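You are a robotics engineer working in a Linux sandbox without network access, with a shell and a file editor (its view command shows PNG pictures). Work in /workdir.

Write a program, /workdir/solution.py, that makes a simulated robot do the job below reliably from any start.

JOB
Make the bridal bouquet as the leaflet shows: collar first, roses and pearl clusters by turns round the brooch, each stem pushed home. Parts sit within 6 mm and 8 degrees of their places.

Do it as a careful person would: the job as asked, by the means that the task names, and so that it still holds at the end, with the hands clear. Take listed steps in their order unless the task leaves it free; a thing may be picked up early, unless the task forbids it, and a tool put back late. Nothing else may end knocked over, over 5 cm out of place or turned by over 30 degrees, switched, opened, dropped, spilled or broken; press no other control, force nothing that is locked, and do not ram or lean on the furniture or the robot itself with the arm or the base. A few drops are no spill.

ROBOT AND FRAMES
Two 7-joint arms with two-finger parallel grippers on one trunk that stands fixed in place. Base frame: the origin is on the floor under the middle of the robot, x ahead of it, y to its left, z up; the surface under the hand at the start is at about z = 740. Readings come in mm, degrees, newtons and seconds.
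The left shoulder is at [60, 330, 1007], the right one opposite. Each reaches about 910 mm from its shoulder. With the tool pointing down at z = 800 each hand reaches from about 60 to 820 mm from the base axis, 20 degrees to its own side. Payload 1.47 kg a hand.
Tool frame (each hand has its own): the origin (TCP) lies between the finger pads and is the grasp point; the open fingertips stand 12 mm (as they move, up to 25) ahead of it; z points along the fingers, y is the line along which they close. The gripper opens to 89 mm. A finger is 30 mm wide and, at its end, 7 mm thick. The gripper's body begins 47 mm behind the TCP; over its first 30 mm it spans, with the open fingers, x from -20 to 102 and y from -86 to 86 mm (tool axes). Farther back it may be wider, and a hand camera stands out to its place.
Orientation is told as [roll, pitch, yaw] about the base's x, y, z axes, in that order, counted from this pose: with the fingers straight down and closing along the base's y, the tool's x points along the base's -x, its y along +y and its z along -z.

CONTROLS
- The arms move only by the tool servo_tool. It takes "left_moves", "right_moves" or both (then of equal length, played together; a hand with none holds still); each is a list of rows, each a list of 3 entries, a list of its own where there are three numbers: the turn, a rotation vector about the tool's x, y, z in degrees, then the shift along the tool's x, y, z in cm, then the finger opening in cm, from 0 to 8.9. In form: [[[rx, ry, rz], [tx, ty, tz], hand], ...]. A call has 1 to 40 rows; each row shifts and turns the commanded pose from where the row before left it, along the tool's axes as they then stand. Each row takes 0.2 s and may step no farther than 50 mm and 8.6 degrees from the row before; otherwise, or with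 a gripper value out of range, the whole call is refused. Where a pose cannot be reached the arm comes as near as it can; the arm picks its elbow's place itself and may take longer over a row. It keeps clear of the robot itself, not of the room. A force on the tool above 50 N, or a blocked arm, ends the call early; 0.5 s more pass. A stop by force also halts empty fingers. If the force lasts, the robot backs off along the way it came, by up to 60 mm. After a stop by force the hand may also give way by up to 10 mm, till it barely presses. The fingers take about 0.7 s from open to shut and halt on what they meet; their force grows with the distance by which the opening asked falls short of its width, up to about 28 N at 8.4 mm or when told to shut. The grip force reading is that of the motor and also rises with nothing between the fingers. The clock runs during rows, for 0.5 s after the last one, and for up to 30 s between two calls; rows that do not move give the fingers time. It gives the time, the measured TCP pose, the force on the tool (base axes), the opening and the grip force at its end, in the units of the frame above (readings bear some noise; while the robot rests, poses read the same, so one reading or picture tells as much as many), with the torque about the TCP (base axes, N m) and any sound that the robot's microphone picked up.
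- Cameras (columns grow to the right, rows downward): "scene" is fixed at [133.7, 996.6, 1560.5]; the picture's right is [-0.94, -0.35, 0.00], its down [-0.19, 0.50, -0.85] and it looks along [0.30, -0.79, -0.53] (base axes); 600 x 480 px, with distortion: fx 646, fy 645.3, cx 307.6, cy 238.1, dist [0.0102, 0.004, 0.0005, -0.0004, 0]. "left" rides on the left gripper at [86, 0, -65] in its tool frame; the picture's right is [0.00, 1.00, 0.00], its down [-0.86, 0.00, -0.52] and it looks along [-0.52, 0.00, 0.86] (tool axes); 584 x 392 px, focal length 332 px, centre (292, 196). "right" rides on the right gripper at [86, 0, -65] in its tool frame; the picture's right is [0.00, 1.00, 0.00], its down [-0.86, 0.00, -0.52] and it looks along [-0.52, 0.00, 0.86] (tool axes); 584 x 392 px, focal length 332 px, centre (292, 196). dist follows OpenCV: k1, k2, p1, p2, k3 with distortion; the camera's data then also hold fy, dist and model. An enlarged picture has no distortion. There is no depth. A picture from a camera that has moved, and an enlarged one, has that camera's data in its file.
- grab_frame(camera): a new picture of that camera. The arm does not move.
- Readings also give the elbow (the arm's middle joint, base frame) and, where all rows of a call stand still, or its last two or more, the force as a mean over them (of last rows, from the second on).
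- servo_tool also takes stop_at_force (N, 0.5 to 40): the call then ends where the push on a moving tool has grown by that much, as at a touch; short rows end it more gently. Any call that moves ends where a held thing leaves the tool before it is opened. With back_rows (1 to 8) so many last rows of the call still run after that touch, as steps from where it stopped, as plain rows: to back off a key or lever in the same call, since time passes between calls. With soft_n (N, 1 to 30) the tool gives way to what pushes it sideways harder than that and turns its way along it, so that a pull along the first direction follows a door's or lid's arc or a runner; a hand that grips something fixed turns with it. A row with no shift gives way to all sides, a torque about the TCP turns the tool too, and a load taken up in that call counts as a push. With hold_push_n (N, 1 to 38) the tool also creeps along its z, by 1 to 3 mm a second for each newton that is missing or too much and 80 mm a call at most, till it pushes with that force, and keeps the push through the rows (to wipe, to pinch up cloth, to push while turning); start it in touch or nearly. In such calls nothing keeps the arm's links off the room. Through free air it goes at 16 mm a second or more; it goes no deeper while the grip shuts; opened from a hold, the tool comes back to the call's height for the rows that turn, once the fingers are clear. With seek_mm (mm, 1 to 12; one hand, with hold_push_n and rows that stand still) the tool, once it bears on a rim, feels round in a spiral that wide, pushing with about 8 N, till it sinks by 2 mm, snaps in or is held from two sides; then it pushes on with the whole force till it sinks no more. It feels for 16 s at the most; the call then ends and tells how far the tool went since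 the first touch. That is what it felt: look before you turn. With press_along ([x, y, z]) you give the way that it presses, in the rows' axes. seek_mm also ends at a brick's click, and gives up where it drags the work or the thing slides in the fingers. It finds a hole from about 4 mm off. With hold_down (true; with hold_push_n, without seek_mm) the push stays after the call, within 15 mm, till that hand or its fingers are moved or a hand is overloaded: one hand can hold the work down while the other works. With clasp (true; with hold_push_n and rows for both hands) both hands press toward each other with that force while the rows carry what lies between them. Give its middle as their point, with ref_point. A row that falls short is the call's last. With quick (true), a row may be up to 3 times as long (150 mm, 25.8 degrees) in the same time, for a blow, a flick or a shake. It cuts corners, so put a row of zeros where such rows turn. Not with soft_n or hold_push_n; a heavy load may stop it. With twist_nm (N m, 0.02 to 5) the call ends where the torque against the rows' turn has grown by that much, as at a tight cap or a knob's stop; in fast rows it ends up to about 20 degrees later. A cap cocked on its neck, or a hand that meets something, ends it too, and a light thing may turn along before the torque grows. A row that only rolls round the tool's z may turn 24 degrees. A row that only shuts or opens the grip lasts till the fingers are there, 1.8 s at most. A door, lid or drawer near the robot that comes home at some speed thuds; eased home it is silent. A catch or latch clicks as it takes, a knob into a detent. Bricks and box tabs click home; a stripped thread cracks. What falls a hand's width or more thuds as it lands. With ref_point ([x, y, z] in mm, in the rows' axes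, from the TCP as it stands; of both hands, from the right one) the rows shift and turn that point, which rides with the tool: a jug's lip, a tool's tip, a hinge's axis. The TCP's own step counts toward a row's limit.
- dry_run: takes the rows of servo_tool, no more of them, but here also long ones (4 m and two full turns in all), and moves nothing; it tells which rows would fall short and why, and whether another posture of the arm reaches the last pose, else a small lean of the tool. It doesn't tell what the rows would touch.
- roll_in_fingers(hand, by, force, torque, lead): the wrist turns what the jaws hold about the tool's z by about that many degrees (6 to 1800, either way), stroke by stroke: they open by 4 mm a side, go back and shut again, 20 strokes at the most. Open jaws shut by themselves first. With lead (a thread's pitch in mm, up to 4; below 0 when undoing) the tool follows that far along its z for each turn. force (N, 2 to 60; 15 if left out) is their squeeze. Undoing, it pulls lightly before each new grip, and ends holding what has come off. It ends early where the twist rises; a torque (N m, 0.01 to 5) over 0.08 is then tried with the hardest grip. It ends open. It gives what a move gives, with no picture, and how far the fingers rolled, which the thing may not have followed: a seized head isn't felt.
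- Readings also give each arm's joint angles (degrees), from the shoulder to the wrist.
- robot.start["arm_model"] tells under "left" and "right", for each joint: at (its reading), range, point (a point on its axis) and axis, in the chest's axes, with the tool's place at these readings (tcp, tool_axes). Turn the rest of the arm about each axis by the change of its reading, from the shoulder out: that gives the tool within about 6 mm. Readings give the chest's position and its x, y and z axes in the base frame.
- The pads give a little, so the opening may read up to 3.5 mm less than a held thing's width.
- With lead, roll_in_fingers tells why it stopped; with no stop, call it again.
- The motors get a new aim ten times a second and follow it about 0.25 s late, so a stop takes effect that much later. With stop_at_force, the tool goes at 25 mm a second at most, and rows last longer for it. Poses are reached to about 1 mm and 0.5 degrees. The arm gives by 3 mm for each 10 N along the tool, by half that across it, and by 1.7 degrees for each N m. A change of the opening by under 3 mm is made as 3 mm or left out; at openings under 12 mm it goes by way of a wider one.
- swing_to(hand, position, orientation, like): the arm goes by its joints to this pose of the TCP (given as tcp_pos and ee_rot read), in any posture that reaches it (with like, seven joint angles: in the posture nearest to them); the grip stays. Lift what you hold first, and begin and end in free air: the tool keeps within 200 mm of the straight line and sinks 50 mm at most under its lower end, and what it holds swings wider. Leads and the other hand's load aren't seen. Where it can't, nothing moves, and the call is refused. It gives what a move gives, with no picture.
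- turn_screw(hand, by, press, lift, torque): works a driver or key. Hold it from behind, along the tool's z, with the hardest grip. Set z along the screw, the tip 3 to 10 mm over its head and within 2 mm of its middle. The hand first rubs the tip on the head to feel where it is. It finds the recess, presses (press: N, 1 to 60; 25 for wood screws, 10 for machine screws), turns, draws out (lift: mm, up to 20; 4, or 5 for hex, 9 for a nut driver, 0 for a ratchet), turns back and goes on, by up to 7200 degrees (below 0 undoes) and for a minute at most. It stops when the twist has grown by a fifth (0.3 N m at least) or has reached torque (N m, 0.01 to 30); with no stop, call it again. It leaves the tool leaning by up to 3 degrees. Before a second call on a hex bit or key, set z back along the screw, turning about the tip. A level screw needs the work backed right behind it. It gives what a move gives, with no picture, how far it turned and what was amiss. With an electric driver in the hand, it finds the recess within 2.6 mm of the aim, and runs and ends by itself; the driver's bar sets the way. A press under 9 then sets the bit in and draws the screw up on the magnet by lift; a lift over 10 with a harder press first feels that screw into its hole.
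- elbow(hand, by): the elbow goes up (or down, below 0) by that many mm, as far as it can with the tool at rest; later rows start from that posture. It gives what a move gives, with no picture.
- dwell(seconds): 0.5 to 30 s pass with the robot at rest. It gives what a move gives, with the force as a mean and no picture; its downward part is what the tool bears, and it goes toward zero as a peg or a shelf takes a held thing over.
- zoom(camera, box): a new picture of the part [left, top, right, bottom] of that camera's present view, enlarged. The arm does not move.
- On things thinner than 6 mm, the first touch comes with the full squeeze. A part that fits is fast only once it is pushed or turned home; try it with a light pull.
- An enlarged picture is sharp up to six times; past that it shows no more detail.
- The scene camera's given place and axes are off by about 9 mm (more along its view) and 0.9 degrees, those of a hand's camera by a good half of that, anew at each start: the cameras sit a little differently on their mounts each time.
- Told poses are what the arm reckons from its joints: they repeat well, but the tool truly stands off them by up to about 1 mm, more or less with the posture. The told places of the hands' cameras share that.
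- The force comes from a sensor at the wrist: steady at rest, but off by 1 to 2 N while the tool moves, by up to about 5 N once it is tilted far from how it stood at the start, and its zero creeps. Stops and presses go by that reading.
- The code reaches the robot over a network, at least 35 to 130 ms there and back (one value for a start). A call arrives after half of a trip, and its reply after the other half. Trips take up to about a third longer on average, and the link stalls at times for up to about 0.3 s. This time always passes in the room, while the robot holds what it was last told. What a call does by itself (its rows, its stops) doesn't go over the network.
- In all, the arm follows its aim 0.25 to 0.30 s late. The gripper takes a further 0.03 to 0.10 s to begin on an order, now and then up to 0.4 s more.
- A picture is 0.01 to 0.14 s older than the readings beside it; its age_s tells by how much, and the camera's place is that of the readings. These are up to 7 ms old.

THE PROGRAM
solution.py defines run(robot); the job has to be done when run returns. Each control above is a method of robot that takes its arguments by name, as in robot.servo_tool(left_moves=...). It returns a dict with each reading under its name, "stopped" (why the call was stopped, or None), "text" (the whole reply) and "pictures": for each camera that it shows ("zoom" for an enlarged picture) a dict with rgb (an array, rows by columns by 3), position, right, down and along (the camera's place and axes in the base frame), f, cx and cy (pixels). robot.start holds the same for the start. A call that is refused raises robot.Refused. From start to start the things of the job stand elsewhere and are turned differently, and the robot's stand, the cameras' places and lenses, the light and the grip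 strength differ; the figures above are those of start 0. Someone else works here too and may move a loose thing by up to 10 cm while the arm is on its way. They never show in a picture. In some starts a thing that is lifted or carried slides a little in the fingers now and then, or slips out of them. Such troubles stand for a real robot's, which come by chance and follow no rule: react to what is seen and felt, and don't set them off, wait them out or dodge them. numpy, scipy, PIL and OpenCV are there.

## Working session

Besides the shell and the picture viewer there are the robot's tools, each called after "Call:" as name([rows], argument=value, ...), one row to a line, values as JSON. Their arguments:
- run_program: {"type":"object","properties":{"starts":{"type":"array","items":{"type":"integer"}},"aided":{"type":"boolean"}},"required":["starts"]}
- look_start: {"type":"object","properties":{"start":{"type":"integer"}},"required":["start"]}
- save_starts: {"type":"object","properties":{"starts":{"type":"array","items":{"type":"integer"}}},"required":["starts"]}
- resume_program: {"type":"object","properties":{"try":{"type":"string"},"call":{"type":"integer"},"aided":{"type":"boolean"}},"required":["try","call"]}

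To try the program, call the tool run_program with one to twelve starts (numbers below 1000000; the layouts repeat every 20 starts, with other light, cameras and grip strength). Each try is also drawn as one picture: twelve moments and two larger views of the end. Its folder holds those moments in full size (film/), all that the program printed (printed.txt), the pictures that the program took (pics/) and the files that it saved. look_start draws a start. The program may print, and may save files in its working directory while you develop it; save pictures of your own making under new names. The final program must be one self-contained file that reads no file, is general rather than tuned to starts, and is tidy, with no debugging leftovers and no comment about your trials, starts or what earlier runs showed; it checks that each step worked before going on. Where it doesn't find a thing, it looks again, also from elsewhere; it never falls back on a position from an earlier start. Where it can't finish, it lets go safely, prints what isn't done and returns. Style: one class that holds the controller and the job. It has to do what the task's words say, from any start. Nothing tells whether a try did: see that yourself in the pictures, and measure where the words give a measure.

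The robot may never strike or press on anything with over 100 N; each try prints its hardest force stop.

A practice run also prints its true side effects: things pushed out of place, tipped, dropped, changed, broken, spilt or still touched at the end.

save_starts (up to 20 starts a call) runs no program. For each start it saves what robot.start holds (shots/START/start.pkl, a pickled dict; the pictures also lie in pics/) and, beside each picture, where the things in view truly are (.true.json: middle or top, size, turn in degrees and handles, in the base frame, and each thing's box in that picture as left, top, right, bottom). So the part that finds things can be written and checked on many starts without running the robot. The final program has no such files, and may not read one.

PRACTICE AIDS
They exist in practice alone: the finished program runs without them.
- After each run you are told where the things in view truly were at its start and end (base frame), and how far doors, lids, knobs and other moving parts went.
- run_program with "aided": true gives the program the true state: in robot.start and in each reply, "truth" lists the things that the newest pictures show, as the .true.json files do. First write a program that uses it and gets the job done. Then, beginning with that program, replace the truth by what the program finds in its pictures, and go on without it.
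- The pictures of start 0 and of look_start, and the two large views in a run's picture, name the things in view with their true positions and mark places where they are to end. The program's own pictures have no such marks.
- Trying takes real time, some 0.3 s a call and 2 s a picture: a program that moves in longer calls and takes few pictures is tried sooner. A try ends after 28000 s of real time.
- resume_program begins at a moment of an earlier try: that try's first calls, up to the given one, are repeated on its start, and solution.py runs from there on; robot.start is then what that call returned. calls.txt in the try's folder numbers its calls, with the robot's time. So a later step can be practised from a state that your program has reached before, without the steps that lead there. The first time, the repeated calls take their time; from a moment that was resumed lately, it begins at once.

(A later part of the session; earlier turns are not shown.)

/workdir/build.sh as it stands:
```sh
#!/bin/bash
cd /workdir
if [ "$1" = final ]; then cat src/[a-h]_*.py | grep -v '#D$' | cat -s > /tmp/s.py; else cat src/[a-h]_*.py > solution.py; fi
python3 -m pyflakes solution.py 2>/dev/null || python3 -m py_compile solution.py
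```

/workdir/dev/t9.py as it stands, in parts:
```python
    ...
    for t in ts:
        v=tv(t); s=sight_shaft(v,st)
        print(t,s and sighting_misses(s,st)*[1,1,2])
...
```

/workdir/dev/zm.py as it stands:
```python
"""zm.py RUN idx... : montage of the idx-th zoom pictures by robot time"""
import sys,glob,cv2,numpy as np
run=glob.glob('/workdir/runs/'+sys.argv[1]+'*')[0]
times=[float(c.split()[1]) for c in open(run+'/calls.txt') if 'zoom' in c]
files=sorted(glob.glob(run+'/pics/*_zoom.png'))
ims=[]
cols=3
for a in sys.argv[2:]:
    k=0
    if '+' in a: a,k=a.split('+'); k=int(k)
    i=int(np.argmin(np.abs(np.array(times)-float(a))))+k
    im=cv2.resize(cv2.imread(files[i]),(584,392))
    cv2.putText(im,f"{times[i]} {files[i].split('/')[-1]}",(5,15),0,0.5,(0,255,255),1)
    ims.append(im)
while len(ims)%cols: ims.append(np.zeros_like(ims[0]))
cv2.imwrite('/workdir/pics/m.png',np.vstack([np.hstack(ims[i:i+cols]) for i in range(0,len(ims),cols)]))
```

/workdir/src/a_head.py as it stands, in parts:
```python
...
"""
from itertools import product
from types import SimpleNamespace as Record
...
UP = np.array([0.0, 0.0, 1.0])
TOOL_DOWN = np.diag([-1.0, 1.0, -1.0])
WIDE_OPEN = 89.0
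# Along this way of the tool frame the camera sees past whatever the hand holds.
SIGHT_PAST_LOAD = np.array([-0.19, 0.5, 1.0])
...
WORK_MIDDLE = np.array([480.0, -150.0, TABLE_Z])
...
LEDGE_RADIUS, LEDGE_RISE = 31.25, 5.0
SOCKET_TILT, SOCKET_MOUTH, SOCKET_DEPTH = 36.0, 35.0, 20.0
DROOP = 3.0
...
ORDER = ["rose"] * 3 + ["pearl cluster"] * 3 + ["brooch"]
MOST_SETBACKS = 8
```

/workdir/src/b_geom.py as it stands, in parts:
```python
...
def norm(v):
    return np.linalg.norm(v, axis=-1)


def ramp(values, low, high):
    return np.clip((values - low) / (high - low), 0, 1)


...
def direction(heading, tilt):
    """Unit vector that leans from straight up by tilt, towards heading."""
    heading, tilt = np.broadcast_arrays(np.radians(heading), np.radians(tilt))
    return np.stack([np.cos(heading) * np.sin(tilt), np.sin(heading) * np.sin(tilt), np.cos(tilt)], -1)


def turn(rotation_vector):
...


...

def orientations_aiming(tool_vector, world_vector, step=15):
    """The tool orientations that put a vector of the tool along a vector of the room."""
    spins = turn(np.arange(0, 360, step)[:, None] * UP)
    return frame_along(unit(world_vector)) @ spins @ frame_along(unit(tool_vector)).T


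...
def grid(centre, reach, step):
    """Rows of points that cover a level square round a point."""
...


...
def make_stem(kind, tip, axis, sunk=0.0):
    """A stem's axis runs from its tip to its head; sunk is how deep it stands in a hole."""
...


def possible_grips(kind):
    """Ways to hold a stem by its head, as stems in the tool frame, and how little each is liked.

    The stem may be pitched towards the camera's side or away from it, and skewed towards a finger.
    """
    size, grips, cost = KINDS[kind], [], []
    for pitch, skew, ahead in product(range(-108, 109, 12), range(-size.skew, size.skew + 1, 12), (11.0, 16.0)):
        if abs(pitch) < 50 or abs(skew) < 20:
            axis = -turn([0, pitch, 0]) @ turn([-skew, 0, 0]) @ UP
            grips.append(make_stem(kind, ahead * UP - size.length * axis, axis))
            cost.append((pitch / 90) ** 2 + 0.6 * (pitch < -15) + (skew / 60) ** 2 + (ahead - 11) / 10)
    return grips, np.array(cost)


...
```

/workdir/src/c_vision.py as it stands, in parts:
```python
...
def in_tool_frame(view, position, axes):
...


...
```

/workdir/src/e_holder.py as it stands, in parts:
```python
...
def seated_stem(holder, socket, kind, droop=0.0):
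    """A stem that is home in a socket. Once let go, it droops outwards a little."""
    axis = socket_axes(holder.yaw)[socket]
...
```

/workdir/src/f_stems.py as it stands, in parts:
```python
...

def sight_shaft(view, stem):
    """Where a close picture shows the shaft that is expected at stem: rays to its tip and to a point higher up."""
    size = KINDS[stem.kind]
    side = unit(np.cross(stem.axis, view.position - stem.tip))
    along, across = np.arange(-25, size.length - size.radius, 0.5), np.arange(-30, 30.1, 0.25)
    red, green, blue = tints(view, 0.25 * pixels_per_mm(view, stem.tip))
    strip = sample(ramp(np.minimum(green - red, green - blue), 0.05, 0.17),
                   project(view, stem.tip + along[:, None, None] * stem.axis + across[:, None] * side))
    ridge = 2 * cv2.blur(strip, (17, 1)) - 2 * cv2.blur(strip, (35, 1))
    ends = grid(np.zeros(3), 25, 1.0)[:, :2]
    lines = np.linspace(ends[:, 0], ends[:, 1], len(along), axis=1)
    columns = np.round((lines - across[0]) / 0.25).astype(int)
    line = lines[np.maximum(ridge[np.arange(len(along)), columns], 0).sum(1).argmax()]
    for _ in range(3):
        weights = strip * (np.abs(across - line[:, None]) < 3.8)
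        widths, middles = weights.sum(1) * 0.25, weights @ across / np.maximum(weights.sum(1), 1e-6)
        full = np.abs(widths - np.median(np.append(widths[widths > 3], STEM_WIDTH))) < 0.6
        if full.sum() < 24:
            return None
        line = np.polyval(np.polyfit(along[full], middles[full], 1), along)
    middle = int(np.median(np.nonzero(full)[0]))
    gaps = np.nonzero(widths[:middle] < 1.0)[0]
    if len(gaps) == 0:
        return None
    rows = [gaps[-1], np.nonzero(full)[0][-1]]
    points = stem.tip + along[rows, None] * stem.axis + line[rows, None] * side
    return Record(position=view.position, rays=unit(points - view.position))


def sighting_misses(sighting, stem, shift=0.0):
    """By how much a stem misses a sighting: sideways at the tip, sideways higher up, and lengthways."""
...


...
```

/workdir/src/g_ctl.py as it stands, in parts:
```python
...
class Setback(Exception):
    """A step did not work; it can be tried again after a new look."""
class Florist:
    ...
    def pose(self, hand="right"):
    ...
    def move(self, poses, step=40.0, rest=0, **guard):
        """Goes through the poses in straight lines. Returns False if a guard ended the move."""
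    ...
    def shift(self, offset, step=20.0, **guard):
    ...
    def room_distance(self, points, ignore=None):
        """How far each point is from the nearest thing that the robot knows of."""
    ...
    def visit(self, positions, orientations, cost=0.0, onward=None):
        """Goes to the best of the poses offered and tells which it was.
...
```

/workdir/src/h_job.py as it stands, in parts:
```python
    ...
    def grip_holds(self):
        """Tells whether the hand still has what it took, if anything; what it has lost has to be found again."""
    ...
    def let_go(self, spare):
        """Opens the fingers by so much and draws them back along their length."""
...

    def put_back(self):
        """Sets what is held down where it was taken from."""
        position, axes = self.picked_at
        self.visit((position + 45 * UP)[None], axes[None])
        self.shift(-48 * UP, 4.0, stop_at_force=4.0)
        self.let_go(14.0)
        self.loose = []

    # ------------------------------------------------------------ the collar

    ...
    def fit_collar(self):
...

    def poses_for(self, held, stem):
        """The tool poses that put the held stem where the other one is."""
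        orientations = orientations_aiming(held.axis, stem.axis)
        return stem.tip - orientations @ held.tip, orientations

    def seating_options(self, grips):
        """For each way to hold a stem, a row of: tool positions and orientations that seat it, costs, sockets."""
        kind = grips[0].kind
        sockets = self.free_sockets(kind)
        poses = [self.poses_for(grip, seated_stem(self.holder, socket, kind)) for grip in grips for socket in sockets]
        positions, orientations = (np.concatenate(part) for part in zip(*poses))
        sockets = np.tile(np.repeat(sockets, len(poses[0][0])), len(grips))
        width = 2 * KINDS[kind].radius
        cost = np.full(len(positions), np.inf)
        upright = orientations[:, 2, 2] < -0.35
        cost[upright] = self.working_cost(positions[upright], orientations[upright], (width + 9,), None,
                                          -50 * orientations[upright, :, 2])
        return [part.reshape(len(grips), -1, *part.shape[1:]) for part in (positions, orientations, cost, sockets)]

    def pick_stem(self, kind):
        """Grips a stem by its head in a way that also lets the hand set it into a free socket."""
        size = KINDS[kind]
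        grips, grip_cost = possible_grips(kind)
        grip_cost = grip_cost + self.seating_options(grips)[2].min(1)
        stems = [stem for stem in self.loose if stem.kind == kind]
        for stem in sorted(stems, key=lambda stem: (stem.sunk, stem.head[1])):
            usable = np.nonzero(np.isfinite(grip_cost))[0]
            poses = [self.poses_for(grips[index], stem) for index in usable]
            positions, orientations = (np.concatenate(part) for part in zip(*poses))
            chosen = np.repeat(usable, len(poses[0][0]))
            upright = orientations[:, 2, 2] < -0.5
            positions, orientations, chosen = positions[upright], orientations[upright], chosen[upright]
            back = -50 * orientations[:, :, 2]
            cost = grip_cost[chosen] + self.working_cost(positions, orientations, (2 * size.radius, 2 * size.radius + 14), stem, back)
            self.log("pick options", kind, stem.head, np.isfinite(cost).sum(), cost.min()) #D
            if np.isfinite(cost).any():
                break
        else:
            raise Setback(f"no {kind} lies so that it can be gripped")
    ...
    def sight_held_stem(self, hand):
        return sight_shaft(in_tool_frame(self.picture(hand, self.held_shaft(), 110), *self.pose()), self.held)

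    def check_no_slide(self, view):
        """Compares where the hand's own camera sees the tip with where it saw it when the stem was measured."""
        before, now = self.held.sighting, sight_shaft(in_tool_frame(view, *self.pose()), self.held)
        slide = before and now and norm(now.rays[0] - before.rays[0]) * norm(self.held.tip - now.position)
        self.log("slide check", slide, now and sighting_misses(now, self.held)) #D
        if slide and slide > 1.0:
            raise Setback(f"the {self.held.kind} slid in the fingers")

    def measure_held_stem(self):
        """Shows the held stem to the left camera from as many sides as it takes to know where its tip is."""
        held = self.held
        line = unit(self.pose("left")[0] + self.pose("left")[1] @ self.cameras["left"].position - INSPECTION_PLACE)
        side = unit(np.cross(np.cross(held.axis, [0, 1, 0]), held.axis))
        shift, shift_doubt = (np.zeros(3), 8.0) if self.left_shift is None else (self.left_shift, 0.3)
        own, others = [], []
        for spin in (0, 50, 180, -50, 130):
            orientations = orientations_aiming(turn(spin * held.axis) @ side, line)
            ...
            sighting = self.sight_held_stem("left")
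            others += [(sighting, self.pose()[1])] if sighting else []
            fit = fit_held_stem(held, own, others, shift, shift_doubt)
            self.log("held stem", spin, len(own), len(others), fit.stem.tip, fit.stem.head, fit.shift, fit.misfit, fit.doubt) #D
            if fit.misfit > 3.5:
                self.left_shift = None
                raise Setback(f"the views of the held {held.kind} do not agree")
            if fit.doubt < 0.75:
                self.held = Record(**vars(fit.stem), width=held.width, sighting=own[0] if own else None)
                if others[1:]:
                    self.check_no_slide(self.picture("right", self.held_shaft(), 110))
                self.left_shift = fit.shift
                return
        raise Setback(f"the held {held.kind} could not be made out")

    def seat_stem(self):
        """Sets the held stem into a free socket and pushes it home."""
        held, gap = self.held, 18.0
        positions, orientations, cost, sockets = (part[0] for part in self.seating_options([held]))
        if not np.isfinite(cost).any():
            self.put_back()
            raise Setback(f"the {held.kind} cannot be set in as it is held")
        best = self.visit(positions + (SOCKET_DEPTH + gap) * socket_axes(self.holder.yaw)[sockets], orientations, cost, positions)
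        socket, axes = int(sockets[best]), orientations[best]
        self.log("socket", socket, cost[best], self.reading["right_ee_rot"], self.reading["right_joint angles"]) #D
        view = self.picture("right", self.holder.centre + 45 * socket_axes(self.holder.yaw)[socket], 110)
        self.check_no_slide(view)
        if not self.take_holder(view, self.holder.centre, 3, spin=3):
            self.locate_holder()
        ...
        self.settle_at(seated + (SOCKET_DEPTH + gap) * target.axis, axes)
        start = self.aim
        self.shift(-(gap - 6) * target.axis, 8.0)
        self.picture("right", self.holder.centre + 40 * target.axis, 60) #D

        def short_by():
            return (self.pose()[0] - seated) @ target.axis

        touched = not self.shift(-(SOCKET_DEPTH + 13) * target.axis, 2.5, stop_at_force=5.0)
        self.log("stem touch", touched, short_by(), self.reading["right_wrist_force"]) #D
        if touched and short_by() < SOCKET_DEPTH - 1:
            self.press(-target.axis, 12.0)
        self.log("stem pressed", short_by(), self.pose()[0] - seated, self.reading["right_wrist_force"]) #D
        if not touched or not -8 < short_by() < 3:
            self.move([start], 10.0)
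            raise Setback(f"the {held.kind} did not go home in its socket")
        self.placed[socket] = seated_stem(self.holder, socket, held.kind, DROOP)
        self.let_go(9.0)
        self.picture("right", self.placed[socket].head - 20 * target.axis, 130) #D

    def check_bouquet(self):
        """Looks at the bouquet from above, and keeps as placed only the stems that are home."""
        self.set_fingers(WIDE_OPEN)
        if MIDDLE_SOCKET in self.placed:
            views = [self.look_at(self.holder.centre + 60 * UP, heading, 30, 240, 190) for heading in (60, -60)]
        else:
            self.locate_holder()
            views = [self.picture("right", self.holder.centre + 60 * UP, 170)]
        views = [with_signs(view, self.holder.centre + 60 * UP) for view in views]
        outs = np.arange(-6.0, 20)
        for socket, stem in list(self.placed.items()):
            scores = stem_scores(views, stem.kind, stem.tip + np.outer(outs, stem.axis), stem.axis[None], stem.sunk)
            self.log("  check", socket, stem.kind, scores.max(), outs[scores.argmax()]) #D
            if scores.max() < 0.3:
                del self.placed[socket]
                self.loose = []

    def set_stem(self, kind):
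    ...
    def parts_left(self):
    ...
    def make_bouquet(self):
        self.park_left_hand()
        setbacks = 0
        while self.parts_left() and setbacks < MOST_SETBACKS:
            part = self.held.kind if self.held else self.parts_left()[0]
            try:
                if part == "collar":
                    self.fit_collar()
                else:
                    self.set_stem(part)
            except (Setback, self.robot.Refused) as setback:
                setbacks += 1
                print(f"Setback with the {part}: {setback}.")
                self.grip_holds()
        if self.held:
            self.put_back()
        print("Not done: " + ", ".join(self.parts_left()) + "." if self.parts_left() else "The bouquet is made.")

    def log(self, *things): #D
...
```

View /workdir/pics/m.png

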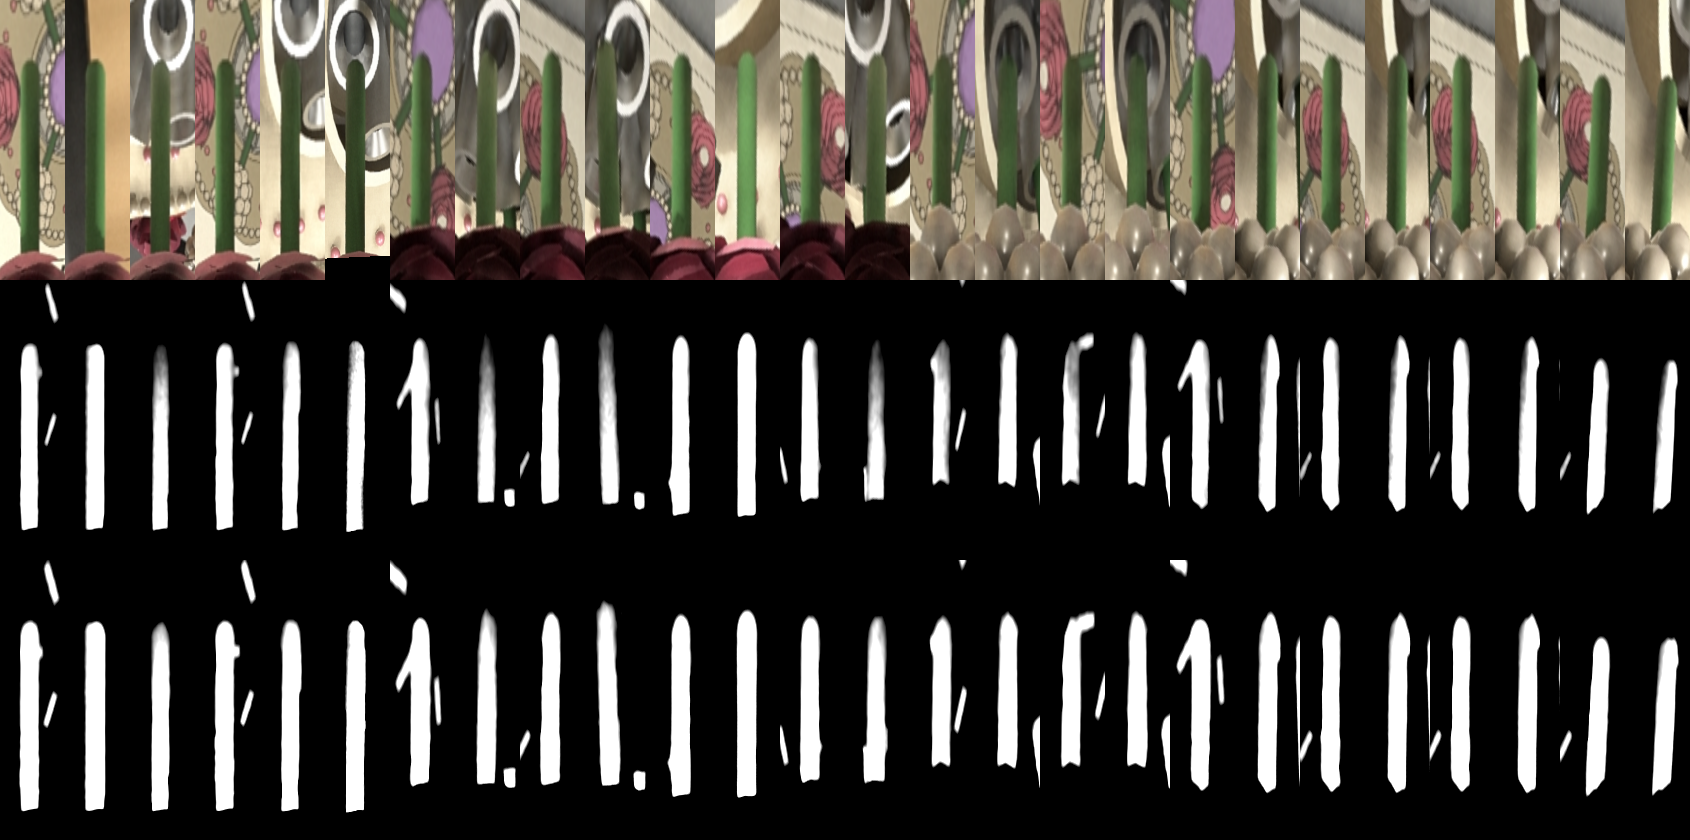

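```bash
cd /workdir && python3 - <<'E'
p='src/f_stems.py'; s=open(p).read()
s=s.replace('''def sight_shaft(view, stem):
    """Where a close picture shows the shaft that is expected at stem: rays to its tip and to a point higher up."""''',
'''def sight_shaft(view, stem, doubt):
    """Where a close picture shows the shaft expected within about doubt of stem: rays to its tip and to a higher point."""''')
s=s.replace("ramp(np.minimum(green - red, green - blue), 0.05, 0.17)","ramp(np.minimum(green - 0.7 * red - 0.3 * blue, green - blue), 0.06, 0.16)")
s=s.replace('''    line = lines[np.maximum(ridge[np.arange(len(along)), columns], 0).sum(1).argmax()]
''','''    strengths = np.maximum(ridge[np.arange(len(along)), columns], 0).sum(1)
    line = lines[np.argmax(strengths / (1 + (norm(ends) / doubt) ** 2))]
''')
open(p,'w').write(s)
p='src/a_head.py'; s=open(p).read()
s=s.replace("36.0, 35.0, 20.0","36.0, 35.0, 22.0").replace("MOST_SETBACKS = 8","TRIES_PER_PART = 8")
open(p,'w').write(s)
p='src/b_geom.py'; s=open(p).read()
s=s.replace("(skew / 60) ** 2","abs(skew) / 40")
open(p,'w').write(s)
p='src/h_job.py'; s=open(p).read()
s=s.replace("*self.pose()), self.held)\n\n    def check_no_slide","*self.pose()), self.held, 40.0)\n\n    def check_no_slide")
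a=s.index('    def check_no_slide'); b=s.index('    def measure_held_stem')
s=s[:a]+'''    def check_no_slide(self, view):
        """Checks in a picture of the hand's own camera that the held stem is still as it was measured."""
        sighting = sight_shaft(in_tool_frame(view, *self.pose()), self.held, 7.0)
        self.log("slide check", sighting and sighting_misses(sighting, self.held)) #D
        if sighting and norm(sighting_misses(sighting, self.held) * [1, 0, 2]) > 2.0:
            raise Setback(f"the {self.held.kind} slid in the fingers")

'''+s[b:]
s=s.replace(", sighting=own[0] if own else None","")
s=s.replace("not -8 < short_by() < 3:\n            self.move([start], 10.0)\n","not -6 < short_by() < 2.5:\n            self.left_shift = None\n            self.move([start], 10.0)\n")
s=s.replace("-(SOCKET_DEPTH + 13) * target.axis","-(SOCKET_DEPTH + 12) * target.axis")
s=s.replace("outs = np.arange(-6.0, 20)","outs = np.arange(-5.0, 5)")
a=s.index('    def put_back'); b=s.index('    # ------------------------------------------------------------ the collar')
s=s[:a]+'''    def set_down(self):
        """Sets the collar back where it was taken from, or lays a stem on a clear piece of the table."""
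        if self.held.kind == "collar":
            positions, orientations = (part[None] for part in self.picked_at)
        else:
            spots = grid(WORK_MIDDLE + 20 * UP, 300, 30)
            spots = spots[np.abs(spots[:, 0] - WORK_MIDDLE[0]) < 70]
            crowding = np.sum(20 - self.room_distance(spots[:, None] + grid(np.zeros(3), 100, 20)), 1)
            spot = spots[np.argmin(crowding + 0.1 * norm(spots - WORK_MIDDLE))]
            axes = direction(np.arange(0, 360, 45), 62)
            positions, orientations = self.poses_for([(self.held, make_stem(self.held.kind, spot - 36 * axis, axis)) for axis in axes])
        self.visit(positions + 45 * UP, orientations, 2 * orientations[:, 2, 2], positions)
        self.shift(-52 * UP, 4.0, stop_at_force=2.5)
        self.let_go(14.0)
        self.loose = []

'''+s[b:]
s=s.replace("self.put_back()","self.set_down()")
s=s.replace('''    def poses_for(self, held, stem):
        """The tool poses that put the held stem where the other one is."""
        orientations = orientations_aiming(held.axis, stem.axis)
        return stem.tip - orientations @ held.tip, orientations

''','')
s=s.replace("self.poses_for([","poses_for([")
s=s.replace('''        poses = [self.poses_for(grip, seated_stem(self.holder, socket, kind)) for grip in grips for socket in sockets]
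        positions, orientations = (np.concatenate(part) for part in zip(*poses))
        sockets = np.tile(np.repeat(sockets, len(poses[0][0])), len(grips))
''','''        positions, orientations = poses_for(product(grips, [seated_stem(self.holder, socket, kind) for socket in sockets]))
        sockets = np.tile(np.repeat(sockets, SPINS), len(grips))
''')
s=s.replace('''            poses = [self.poses_for(grips[index], stem) for index in usable]
            positions, orientations = (np.concatenate(part) for part in zip(*poses))
            chosen = np.repeat(usable, len(poses[0][0]))
''','''            positions, orientations = poses_for([(grips[index], stem) for index in usable])
            chosen = np.repeat(usable, SPINS)
''')
a=s.index('        setbacks = 0\n'); b=s.index('        print("Not done')
s=s[:a]+'''        setbacks = Counter()
        while self.parts_left() and setbacks[len(self.parts_left())] < TRIES_PER_PART:
            part = self.held.kind if self.held else self.parts_left()[0]
            try:
                if part == "collar":
                    self.fit_collar()
                else:
                    self.set_stem(part)
            except (Setback, self.robot.Refused) as setback:
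                setbacks[len(self.parts_left())] += 1
                print(f"Setback with the {part}: {setback}.")
                self.grip_holds()
        if self.held:
            self.set_down()
'''+s[b:]
open(p,'w').write(s)
p='src/a_head.py'; s=open(p).read()
s=s.replace("from itertools","from collections import Counter\nfrom itertools")
s=s.replace("WIDE_OPEN = 89.0","WIDE_OPEN = 89.0\nSPINS = 24")
open(p,'w').write(s)
p='src/b_geom.py'; s=open(p).read()
s=s.replace('''def orientations_aiming(tool_vector, world_vector, step=15):
    """The tool orientations that put a vector of the tool along a vector of the room."""
    spins = turn(np.arange(0, 360, step)[:, None] * UP)''','''def orientations_aiming(tool_vector, world_vector):
    """The tool orientations that put a vector of the tool along a vector of the room, spun evenly about it."""
    spins = turn(np.arange(SPINS)[:, None] * 360 / SPINS * UP)''')
s=s.replace('''def possible_grips(kind):''','''def poses_for(pairs):
    """For pairs of a stem in the tool frame and one in the room: the tool poses that make the two the same."""
    positions, orientations = [], []
    for held, stem in pairs:
        orientations.append(orientations_aiming(held.axis, stem.axis))
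        positions.append(stem.tip - orientations[-1] @ held.tip)
    return np.concatenate(positions), np.concatenate(orientations)


def possible_grips(kind):''')
open(p,'w').write(s)
E
./build.sh; sed -i 's/sight_shaft(v,st)/sight_shaft(v,st,7.)/' dev/t9.py; python3 dev/t9.py
```

```text
[0.99 1.   1.05]
100.8 [ 0.68  0.78 -0.01]
108.5 [ 0.5  0.6 -0. ]
112.6 [ 0.34  0.63 -0.72]
126.2 [ 0.68  0.76 -0.01]
129.6 [ 0.14  0.75 -0.  ]
132.8 [ 0.19  0.72 -0.  ]

164.2 [0.39 0.63 0.18]
175.9 [-0.03  0.43  0.56]
183.2 [0.26 0.75 0.55]
189.6 [2.98 1.37 1.62]

196.8 [0.39 0.48 0.6 ]
200.2 [0.13 0.25 1.01]

231.8 [0.57 0.68 0.35]
239.1 [0.21 0.51 0.18]

278.8 [0.2  0.27 0.18]
282.2 [-0.29  0.18  0.56]
286.6 [-0.27  0.97  0.75]
290.1 [-0.08  0.13  0.55]

325.7 [0.37 0.59 0.19]
331.7 [-0.66  0.45  0.63]
338.1 [0.22 0.61 0.39]
344.5 [-0.62  0.49  0.63]
350.8 [0.22 0.64 0.39]
357.2 [-0.53  0.44  0.42]
363.6 [-2.67 -0.17 -1.39]
370 [-3.35 -0.47 -1.5 ]
```

Call:
run_program(starts=[4,12])

```text
start 4: the program ran to its end; ended at 719 s after 422 calls; force stops 0; side effects: none; picture: runs/012_start4/film.png
truly, at the start (base frame, mm): bouquet holder middle [418.0, -116.0, 799.0], turned -66.0 degrees; pearl collar middle [438.0, -403.0, 761.0], turned -178.0 degrees; satin rose middle [396.0, 152.0, 788.0], turned -91.0 degrees; pearl cluster middle [320.0, 87.0, 791.0], turned -91.0 degrees; satin rose middle [395.0, 22.0, 788.0], turned -91.0 degrees; pearl cluster middle [395.0, 87.0, 791.0], turned -91.0 degrees; satin rose middle [320.0, 21.0, 788.0], turned -91.0 degrees; pearl cluster middle [321.0, 153.0, 791.0], turned -91.0 degrees; diamond brooch middle [474.0, 85.0, 797.0], turned -91.0 degrees; stem stand middle [397.0, 87.0, 753.0], turned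 -91.0 degrees; collar stand middle [458.0, -347.0, 745.0], turned -102.0 degrees; bouquet leaflet middle [704.0, 105.0, 873.0], turned -98.0 degrees
truly, at the end (base frame, mm): bouquet holder middle [418.0, -116.0, 799.0], turned -66.0 degrees; pearl collar middle [418.0, -115.0, 839.0], turned -148.0 degrees; satin rose middle [397.0, -144.0, 867.0], turned 161.0 degrees; pearl cluster middle [320.0, 87.0, 791.0], turned -91.0 degrees; satin rose middle [403.0, -84.0, 867.0], turned -17.0 degrees; pearl cluster middle [395.0, 87.0, 791.0], turned -91.0 degrees; satin rose middle [453.0, -119.0, 867.0], turned -179.0 degrees; pearl cluster middle [321.0, 153.0, 791.0], turned -91.0 degrees; diamond brooch middle [474.0, 85.0, 797.0], turned -91.0 degrees; collar stand middle [458.0, -347.0, 745.0], turned -102.0 degrees; stem stand middle [397.0, 87.0, 753.0], turned -91.0 degrees; bouquet leaflet middle [704.0, 105.0, 873.0], turned -98.0 degrees
ooch [372.04, -79.63, 880.81] [-0.31, 0.94, 0.11] 0.29
533   stem rose [399.21, -65.06, 876.32] [-0.26, 0.1, 0.96] 0.26
566   stem rose [394.95, -166.66, 886.36] [-0.85, -0.53, 0.05] 0.52
566   stem rose [406.24, -111.04, 856.26] [-0.96, 0.17, -0.23] 0.28
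566   stem brooch [453.18, -111.76, 784.82] [0.43, 0.51, -0.75] 0.27
566   stem brooch [425.72, -135.93, 808.78] [0.27, -0.62, -0.73] 0.23
566 pick options rose [394.95, -166.66, 886.36] 100 2.0
579 grip [0.0, 0.0, 16.0] [0.95, -0.0, 0.31] 2.11 [-26.3, 13.2, -156.2]
579 before grip 0.54 [-7.0, 4.5, 0.0]
Setback with the rose: the rose is no longer where it was.
603   stem brooch [473.21, 85.06, 843.0] [0.0, 0.0, 1.0] 0.79
603   stem pearl cluster [395.21, 86.56, 818.0] [0.0, 0.0, 1.0] 0.75
603   stem pearl cluster [320.21, 86.56, 818.0] [0.0, 0.0, 1.0] 0.68
603   stem pearl cluster [320.21, 152.56, 818.0] [0.0, 0.0, 1.0] 0.53
603   stem brooch [372.19, -79.38, 880.3] [-0.31, 0.95, 0.1] 0.29
603   stem rose [398.69, -64.91, 876.9] [-0.26, 0.11, 0.96] 0.26
636   stem rose [395.22, -166.64, 886.0] [-0.85, -0.53, 0.04] 0.52
636   stem brooch [456.19, -108.66, 782.33] [0.42, 0.54, -0.73] 0.3
636   stem rose [406.25, -110.52, 856.73] [-0.95, 0.18, -0.23] 0.28
636   stem brooch [452.83, -125.94, 802.77] [0.54, -0.45, -0.71] 0.25
636 pick options rose [395.22, -166.64, 886.0] 118 2.01
649 grip [0.0, 0.0, 16.0] [0.95, -0.0, 0.31] 2.13 [-27.0, 13.7, -156.0]
649 before grip 0.53 [-7.0, 5.5, 0.0]
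Setback with the rose: the rose is no longer where it was.
672   stem brooch [473.13, 84.94, 843.0] [0.0, 0.0, 1.0] 0.84
672   stem pearl cluster [395.13, 86.44, 818.0] [0.0, 0.0, 1.0] 0.75
672   stem pearl cluster [320.13, 87.94, 818.0] [0.0, 0.0, 1.0] 0.68
672   stem pearl cluster [320.13, 152.44, 818.0] [0.0, 0.0, 1.0] 0.54
672   stem brooch [372.47, -79.47, 880.14] [-0.3, 0.95, 0.1] 0.3
672   stem rose [398.96, -64.86, 877.27] [-0.26, 0.11, 0.96] 0.26
706   stem rose [395.16, -167.37, 886.34] [-0.85, -0.53, 0.04] 0.52
706   stem rose [405.71, -109.88, 858.77] [-0.96, 0.2, -0.2] 0.28
706   stem brooch [456.77, -106.89, 782.33] [0.45, 0.53, -0.72] 0.26
706   stem brooch [451.19, -127.07, 805.41] [0.54, -0.48, -0.69] 0.24
706 pick options rose [395.16, -167.37, 886.34] 116 1.97
719 grip [0.0, 0.0, 16.0] [0.95, -0.0, 0.31] 2.05 [-27.1, 13.7, -155.7]
719 before grip 0.56 [-7.0, 5.0, 0.0]
Setback with the rose: the rose is no longer where it was.
Not done: rose, rose, rose, pearl cluster, pearl cluster, pearl cluster, brooch.

start 12: the program ran to its end; ended at 310 s after 244 calls; force stops 0; side effects: none; picture: runs/012_start12/film.png
truly, at the start (base frame, mm): bouquet holder middle [460.0, -78.0, 799.0], turned 60.0 degrees; pearl collar middle [421.0, -306.0, 761.0], turned -161.0 degrees; satin rose middle [394.0, 180.0, 788.0], turned -90.0 degrees; pearl cluster middle [319.0, 116.0, 791.0], turned -90.0 degrees; satin rose middle [394.0, 50.0, 788.0], turned -90.0 degrees; pearl cluster middle [394.0, 115.0, 791.0], turned -90.0 degrees; satin rose middle [302.0, 7.0, 751.0], turned -65.0 degrees; pearl cluster middle [319.0, 181.0, 791.0], turned -90.0 degrees; diamond brooch middle [472.0, 114.0, 797.0], turned -90.0 degrees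; stem stand middle [395.0, 115.0, 753.0], turned -90.0 degrees; bouquet leaflet middle [709.0, 106.0, 873.0], turned -104.0 degrees; collar stand middle [450.0, -381.0, 745.0], turned -114.0 degrees
truly, at the end (base frame, mm): bouquet holder middle [460.0, -77.0, 799.0], turned 61.0 degrees; pearl collar middle [460.0, -76.0, 839.0], turned -130.0 degrees; satin rose middle [419.0, -273.0, 757.0], turned 96.0 degrees; pearl cluster middle [319.0, 116.0, 790.0], turned -90.0 degrees; satin rose middle [478.0, -107.0, 868.0], turned -119.0 degrees; pearl cluster middle [394.0, 116.0, 791.0], turned -90.0 degrees; satin rose middle [425.0, -77.0, 867.0], turned -48.0 degrees; pearl cluster middle [319.0, 181.0, 791.0], turned -90.0 degrees; diamond brooch middle [473.0, 114.0, 797.0], turned -90.0 degrees; collar stand middle [450.0, -381.0, 745.0], turned -114.0 degrees
16.73, 2.28, 86.33] [-1.15, 0.29, 15.04] [-3.08, 0.92, -8.44] 1.05 1.99
226 held stem 50 1 2 [-18.35, 2.22, 88.64] [-3.0, 0.38, 17.3] [-0.86, 1.17, -10.12] 1.26 0.72
226 slide check [-0.31, -0.17, -0.86]
230 socket 1 0.01 [-17.0, -20.4, -93.3] [33.2, 43.6, 9.8, 58.5, -8.6, 104.6, -41.9]
230 slide check [-0.89, 0.17, -1.04]
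Setback with the rose: the rose slid in the fingers.
234 held stem 0 1 1 [-18.37, 2.46, 88.88] [-2.78, 0.29, 17.6] [-0.87, 1.17, -10.13] 0.09 0.51
239 socket 1 0.0 [-17.2, -20.6, -93.3] [33.9, 44.3, 8.7, 57.4, -8.1, 105.3, -42.2]
239 slide check [-1.18, 0.08, -1.12]
Setback with the rose: the rose slid in the fingers.
243 held stem 0 1 1 [-18.07, 2.27, 88.69] [-2.56, 0.35, 17.38] [-0.88, 1.17, -10.14] 0.1 0.51
247 socket 1 0.0 [-17.1, -20.6, -93.0] [32.9, 44.1, 10.7, 57.9, -9.3, 105.1, -41.8]
247 slide check [-1.28, -0.1, -1.12]
Setback with the rose: the rose slid in the fingers.
252 held stem 0 1 1 [-18.09, 1.92, 88.77] [-2.59, 0.14, 17.45] [-0.85, 1.17, -10.1] 0.32 0.51
256 socket 1 0.0 [-16.8, -20.3, -93.3] [31.9, 43.7, 12.2, 58.6, -10.1, 104.5, -41.2]
256 slide check [-0.64, 0.31, -0.94]
256 holder [461.32, -72.9, 823.3] 0.84 0.21 [-0.04, 0.72, 0.0]
261 holder [459.71, -76.46, 823.3] -0.25 0.51 [-1.65, -2.84, 0.0]
Setback with the rose: the holder was not where it had been.
265 held stem 0 1 1 [-17.96, 2.06, 88.41] [-2.5, 0.22, 17.09] [-0.83, 1.17, -10.09] 0.17 0.51
270 socket 1 0.01 [-17.4, -20.3, -93.3] [36.2, 42.9, 3.6, 59.6, -4.9, 104.0, -44.2]
270 slide check [-1.03, 0.02, -0.84]
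270 holder [461.03, -72.93, 823.3] -0.57 0.24 [1.32, 3.53, 0.0]
276 stem touch False -5.05 [3.0, -1.2, 0.9]
276 stem pressed -5.05 [-2.1, -2.38, -3.98] [3.0, -1.2, 0.9]
Setback with the rose: the rose did not go home in its socket.
282 held stem 0 1 1 [-17.8, 2.22, 86.71] [-0.73, 0.12, 15.77] [-2.96, 0.99, -9.0] 1.13 1.92
286 held stem 50 1 2 [-19.12, 2.13, 88.59] [-2.38, 0.24, 17.57] [-1.11, 1.19, -10.34] 1.29 0.71
286 slide check [-0.5, -0.09, -0.92]
289 socket 1 0.0 [-17.6, -19.2, -93.6] [34.9, 43.1, 5.5, 59.1, -5.0, 103.8, -43.7]
289 slide check [-1.11, 0.19, -1.18]
Setback with the rose: the rose slid in the fingers.
293 held stem 0 1 1 [-18.89, 2.36, 88.74] [-1.72, 0.3, 17.82] [-1.09, 1.19, -10.32] 0.18 0.51
298 socket 1 0.0 [-17.8, -18.7, -93.6] [34.8, 42.6, 5.2, 59.7, -4.5, 103.4, -44.1]
298 slide check [-1.25, 0.18, -1.25]
Setback with the rose: the rose slid in the fingers.
Not done: rose, pearl cluster, pearl cluster, pearl cluster, brooch.
```

```bash
cd /workdir && grep -v '  stem' runs/012_start4/printed.txt | cut -c1-150 | head -60; echo; head -62 runs/012_start12/printed.txt | cut -c1-150
```

```text
7 holder [417.02, -114.75, 823.3] -5.95 0.54 [0.02, -0.75, 0.0]
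30 calibration [-2.92, 3.09, -9.38, -0.07, 0.29, 0.06] [437.72, -402.59, 763.2, 0.03, 0.05, 1.68] 0.21
38 collar before grip [-0.17, 0.44, 0.17, -0.3, -0.04, -0.13] 28
43 gripped collar 58.2 [-0.4, 0.2, 0.4]
48 holder [416.67, -115.16, 823.3] -5.99 0.59 [-0.35, -0.41, 0.0]
50 held collar [-0.18, 0.49, 18.59] [-0.0, 0.0, -1.0] 21
58 collar touch True [-0.24, -0.16, -0.59] [0.3, 0.4, 0.6]
59 collar pressed [0.46, 0.44, -0.69] [-3.1, -1.6, 10.2]
65 holder [417.16, -115.29, 823.3] 24.36 0.29 [0.49, -0.13, 0.0]
65 collar check [0.45, 0.46, -0.84, 0.48, 0.06, -6.4]
84 pick options rose [394.0, 21.5, 819.0] 752 0.05
93 grip [0.0, 0.0, 11.0] [-0.0, -0.0, 1.0] 0.08 [0.0, -0.1, -44.9]
93 before grip 0.84 [0.0, 2.0, 0.0]
97 gripped rose 36.5 [0.2, -0.2, 0.1]
101 held stem 0 1 1 [1.23, 0.62, 84.82] [2.31, 0.66, 11.82] [3.8, -0.23, 2.7] 0.48 2.4
103 held stem 50 1 2 [-1.64, 0.72, 89.72] [-0.48, 0.68, 16.73] [7.91, 0.46, -1.18] 0.99 1.25
108 held stem 180 1 3 [-0.59, 0.65, 87.94] [0.18, 0.54, 14.95] [6.68, 0.15, 0.3] 1.0 0.38
108 slide check [-0.23, -0.21, 0.23]
112 socket 2 0.03 [34.5, 11.0, -140.5] [62.9, -10.6, -2.3, 138.9, -41.5, 63.0, 47.9]
112 slide check [-0.22, -0.29, 0.23]
112 holder [416.21, -116.46, 823.3] 21.19 0.16 [-0.95, -1.16, 0.0]
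116 holder [417.03, -115.95, 823.3] -5.89 0.75 [-0.12, -0.66, 0.0]
Setback with the rose: the holder was not where it had been.
123 held stem 0 1 1 [-0.66, 0.6, 88.13] [0.38, 0.61, 15.14] [6.65, 0.15, 0.26] 0.33 0.52
127 socket 2 0.02 [-36.0, -2.0, 19.7] [70.4, 10.3, -14.2, 113.3, -27.4, 79.7, -132.6]
127 slide check [-0.51, -0.1, 0.0]
127 holder [417.24, -115.59, 823.3] -6.22 0.4 [0.21, 0.36, 0.0]
134 stem touch True 0.76 [0.0, 1.0, 0.9]
136 stem pressed 0.49 [0.01, 0.76, 0.09] [-3.7, 5.1, 10.3]
144 holder [417.86, -115.44, 823.3] -5.76 0.5 [0.62, 0.15, 0.0]
144   check 2 rose 0.59 -2.0
144 pick options rose [319.0, 21.5, 819.0] 843 0.02
152 grip [0.0, 0.0, 11.0] [-0.21, -0.0, 0.98] 0.18 [0.0, 11.9, -29.9]
152 before grip 0.64 [0.0, 0.0, 0.0]
156 gripped rose 38.1 [0.2, -0.1, -0.1]
160 held stem 0 1 1 [-15.66, 2.3, 82.76] [0.63, -0.14, 11.64] [6.6, 0.16, 0.2] 0.53 0.51
166 socket 0 0.07 [-37.8, 5.9, -109.7] [36.8, 31.2, -32.2, 87.5, 35.0, 100.6, -73.1]
166 slide check [-0.93, 0.19, 0.46]
166 holder [417.78, -115.24, 823.3] -6.0 0.39 [-0.08, 0.19, 0.0]
174 stem touch True 0.73 [1.4, -1.1, -0.1]
175 stem pressed 0.48 [0.65, 0.16, 0.13] [6.7, -1.5, 10.7]
183 holder [417.7, -115.64, 823.3] -5.81 0.51 [-0.08, -0.4, 0.0]
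183   check 2 rose 0.56 -1.0
183   check 0 rose 0.61 -2.0
183 pick options rose [395.5, 150.5, 819.0] 845 0.2
193 grip [0.0, 0.0, 11.0] [0.41, -0.0, 0.91] 0.24 [-0.1, -23.6, -60.3]
193 before grip 0.96 [-0.5, 3.0, 0.0]
197 gripped rose 37.8 [-0.5, 0.6, -0.2]
203 held stem 0 1 1 [28.77, 0.75, 79.67] [0.33, 0.49, 12.44] [6.64, 0.15, 0.24] 0.34 0.55
212 socket 4 0.15 [-24.5, 3.7, -166.1] [18.8, -25.1, -6.4, 150.1, 27.1, 54.8, -17.6]
212 slide check [-0.49, -0.26, 0.0]
212 holder [417.46, -116.09, 823.3] -5.83 0.59 [-0.24, -0.45, 0.0]
220 stem touch True 0.74 [0.1, -0.2, -0.3]
222 stem pressed 0.3 [1.61, -0.14, 0.98] [-4.8, -6.3, 8.2]
229 holder [417.65, -115.77, 823.3] -36.49 0.34 [0.18, 0.32, 0.0]
229   check 2 rose 0.01 -5.0
229   check 0 rose 0.01 -4.0
229   check 4 rose 0.01 -4.0
287 pick options rose [395.13, -166.14, 885.3] 84 2.15
299 grip [0.0, 0.0, 11.0] [0.93, 0.21, 0.3] 2.15 [-12.4, 17.9, -140.6]

7 holder [457.63, -79.9, 823.3] -0.26 0.5 [-1.37, -1.9, 0.0]
30 calibration [1.71, 0.28, -6.65, -0.18, 0.2, 0.06] [421.29, -304.96, 761.42, 0.17, 0.03, 6.28] 0.2
34 collar before grip [0.12, 0.07, 0.22, -0.32, -0.18, -0.12] 27
39 gripped collar 58.8 [0.3, 0.0, 0.3]
44 holder [460.88, -76.84, 823.3] -0.18 0.5 [3.26, 3.06, 0.0]
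46 held collar [0.2, 0.17, 18.18] [-0.0, 0.01, -1.0] 22
54 collar touch True [-0.41, 1.2, -2.38] [-0.2, 0.1, 0.5]
56 collar pressed [-0.41, 1.4, -2.48] [-2.4, -0.6, 8.5]
62 holder [460.15, -76.53, 823.3] -0.04 0.46 [-0.73, 0.31, 0.0]
62 collar check [0.03, 1.25, -2.83, 0.42, -0.11, -2.19]
80   stem rose [273.4, 16.41, 759.33] [-0.93, 0.26, 0.27] 0.98
80   stem rose [394.0, 51.0, 819.0] [0.0, 0.0, 1.0] 0.89
80   stem brooch [472.0, 115.5, 843.0] [0.0, 0.0, 1.0] 0.75
80   stem rose [394.0, 181.5, 819.0] [0.0, 0.0, 1.0] 0.73
80   stem pearl cluster [394.0, 117.0, 818.0] [0.0, 0.0, 1.0] 0.69
80   stem pearl cluster [319.0, 117.0, 818.0] [0.0, 0.0, 1.0] 0.55
80   stem pearl cluster [319.0, 183.0, 818.0] [0.0, 0.0, 1.0] 0.44
80 pick options rose [273.4, 16.41, 759.33] 5 3.04
92 grip [0.0, 0.0, 16.0] [0.73, 0.21, 0.65] 3.18 [18.0, 20.8, -170.9]
92 before grip 0.93 [0.5, -0.5, 0.0]
96 gripped rose 37.6 [-0.6, 1.1, 2.4]
106 held stem 0 1 1 [53.47, 17.72, 61.98] [-0.56, 0.05, 16.18] [-3.95, 0.25, -3.09] 0.49 4.32
109 held stem 50 1 2 [52.75, 17.96, 64.61] [-1.45, 0.44, 18.95] [-2.08, 0.6, -5.52] 0.69 1.15
117 held stem 180 1 3 [53.08, 17.85, 64.29] [-0.63, 0.49, 18.0] [-2.66, -0.19, -5.44] 1.07 0.64
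117 slide check [-0.71, -0.4, -0.22]
120 socket 3 0.0 [-11.7, -12.6, -169.3] [54.7, -3.3, -25.1, 125.1, 15.0, 66.7, 13.4]
120 slide check [-0.63, -0.49, -0.22]
120 holder [460.42, -76.85, 823.3] -0.18 0.28 [0.26, -0.31, 0.0]
128 stem touch True 0.17 [-0.3, 0.0, 0.1]
130 stem pressed -0.45 [0.39, 0.57, -0.27] [-7.7, -1.0, 9.9]
138 holder [460.84, -76.43, 823.3] -0.26 0.45 [0.42, 0.41, 0.0]
138   check 3 rose 0.66 -2.0
138 pick options rose [394.0, 51.0, 819.0] 758 0.01
146 grip [0.0, 0.0, 11.0] [-0.21, -0.0, 0.98] 0.03 [0.1, 11.9, -74.7]
146 before grip 0.64 [0.0, 0.0, 0.0]
150 gripped rose 36.8 [0.0, 0.0, 0.3]
155 held stem 0 1 1 [-15.96, 4.01, 85.97] [-2.86, 0.26, 14.25] [-3.08, -0.16, -5.89] 4.03 0.51
Setback with the rose: the views of the held rose do not agree.
156 held stem 0 1 1 [-12.19, 4.38, 84.45] [2.27, 0.77, 12.98] [-7.35, 0.41, -7.12] 0.92 1.86
160 held stem 50 1 2 [-16.96, 4.42, 91.39] [-2.62, 0.84, 19.9] [-0.92, 1.62, -12.27] 1.53 0.72
160 slide check [-0.03, -0.08, -1.77]
Setback with the rose: the rose slid in the fingers.
163 held stem 0 1 1 [-18.79, 4.28, 87.06] [-4.16, 0.39, 15.64] [-0.9, 0.93, -8.22] 1.03 2.01
166 held stem 50 1 2 [-18.83, 4.22, 87.13] [-4.4, 0.48, 15.66] [-0.78, 0.94, -8.23] 1.03 0.7
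166 slide check [-0.51, -0.09, 0.2]
170 socket 5 0.01 [-31.0, 36.8, -112.0] [37.3, 18.5, -38.7, 109.8, 52.6, 85.9, -99.7]
170 slide check [-1.09, -0.69, 0.2]
170 holder [461.02, -76.39, 823.3] -0.11 0.52 [0.18, 0.04, 0.0]
178 stem touch True -3.43 [1.2, -1.7, 0.2]
180 stem pressed -3.71 [0.02, 1.86, -3.42] [1.5, -6.9, 10.4]
187 holder [460.83, -76.04, 823.3] -0.24 0.47 [-0.19, 0.34, 0.0]
187   check 3 rose 0.56 -2.0
187   check 5 rose 0.57 -3.0
187 pick options rose [394.0, 181.5, 819.0] 842 0.03
195 grip [0.0, 0.0, 11.0] [-0.21, -0.0, 0.98] 0.04 [0.1, 12.2, -59.8]
195 before grip 0.64 [0.0, 0.0, 0.0]
200 gripped rose 37.6 [0.0, 0.0, 0.1]
205 held stem 0 1 1 [-17.35, 1.64, 87.39] [-3.37, 0.54, 15.75] [-0.78, 0.93, -8.2] 0.79 0.51
209 socket 1 0.01 [-17.0, -21.6, -93.0] [35.5, 44.4, 6.2, 57.3, -7.6, 105.6, -43.1]
209 slide check [-0.26, 0.2, -0.6]
209 holder [461.35, -73.62, 823.3] 0.9 0.22 [0.52, 2.43, 0.0]
217 stem touch False -6.13 [1.9, -1.0, 1.1]
```

```bash
cd /workdir && sed -n 62,75p runs/012_start12/printed.txt | cut -c1-150; python3 dev/zm.py 012_start12 205 205+1 209.5 212 234 239 120 123 172
```

```text
217 stem touch False -6.13 [1.9, -1.0, 1.1]
217 stem pressed -6.13 [-2.16, -3.61, -4.52] [1.9, -1.0, 1.1]
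Setback with the rose: the rose did not go home in its socket.
223 held stem 0 1 1 [-16.73, 2.28, 86.33] [-1.15, 0.29, 15.04] [-3.08, 0.92, -8.44] 1.05 1.99
226 held stem 50 1 2 [-18.35, 2.22, 88.64] [-3.0, 0.38, 17.3] [-0.86, 1.17, -10.12] 1.26 0.72
226 slide check [-0.31, -0.17, -0.86]
230 socket 1 0.01 [-17.0, -20.4, -93.3] [33.2, 43.6, 9.8, 58.5, -8.6, 104.6, -41.9]
230 slide check [-0.89, 0.17, -1.04]
Setback with the rose: the rose slid in the fingers.
234 held stem 0 1 1 [-18.37, 2.46, 88.88] [-2.78, 0.29, 17.6] [-0.87, 1.17, -10.13] 0.09 0.51
239 socket 1 0.0 [-17.2, -20.6, -93.3] [33.9, 44.3, 8.7, 57.4, -8.1, 105.3, -42.2]
239 slide check [-1.18, 0.08, -1.12]
Setback with the rose: the rose slid in the fingers.
243 held stem 0 1 1 [-18.07, 2.27, 88.69] [-2.56, 0.35, 17.38] [-0.88, 1.17, -10.14] 0.1 0.51
```

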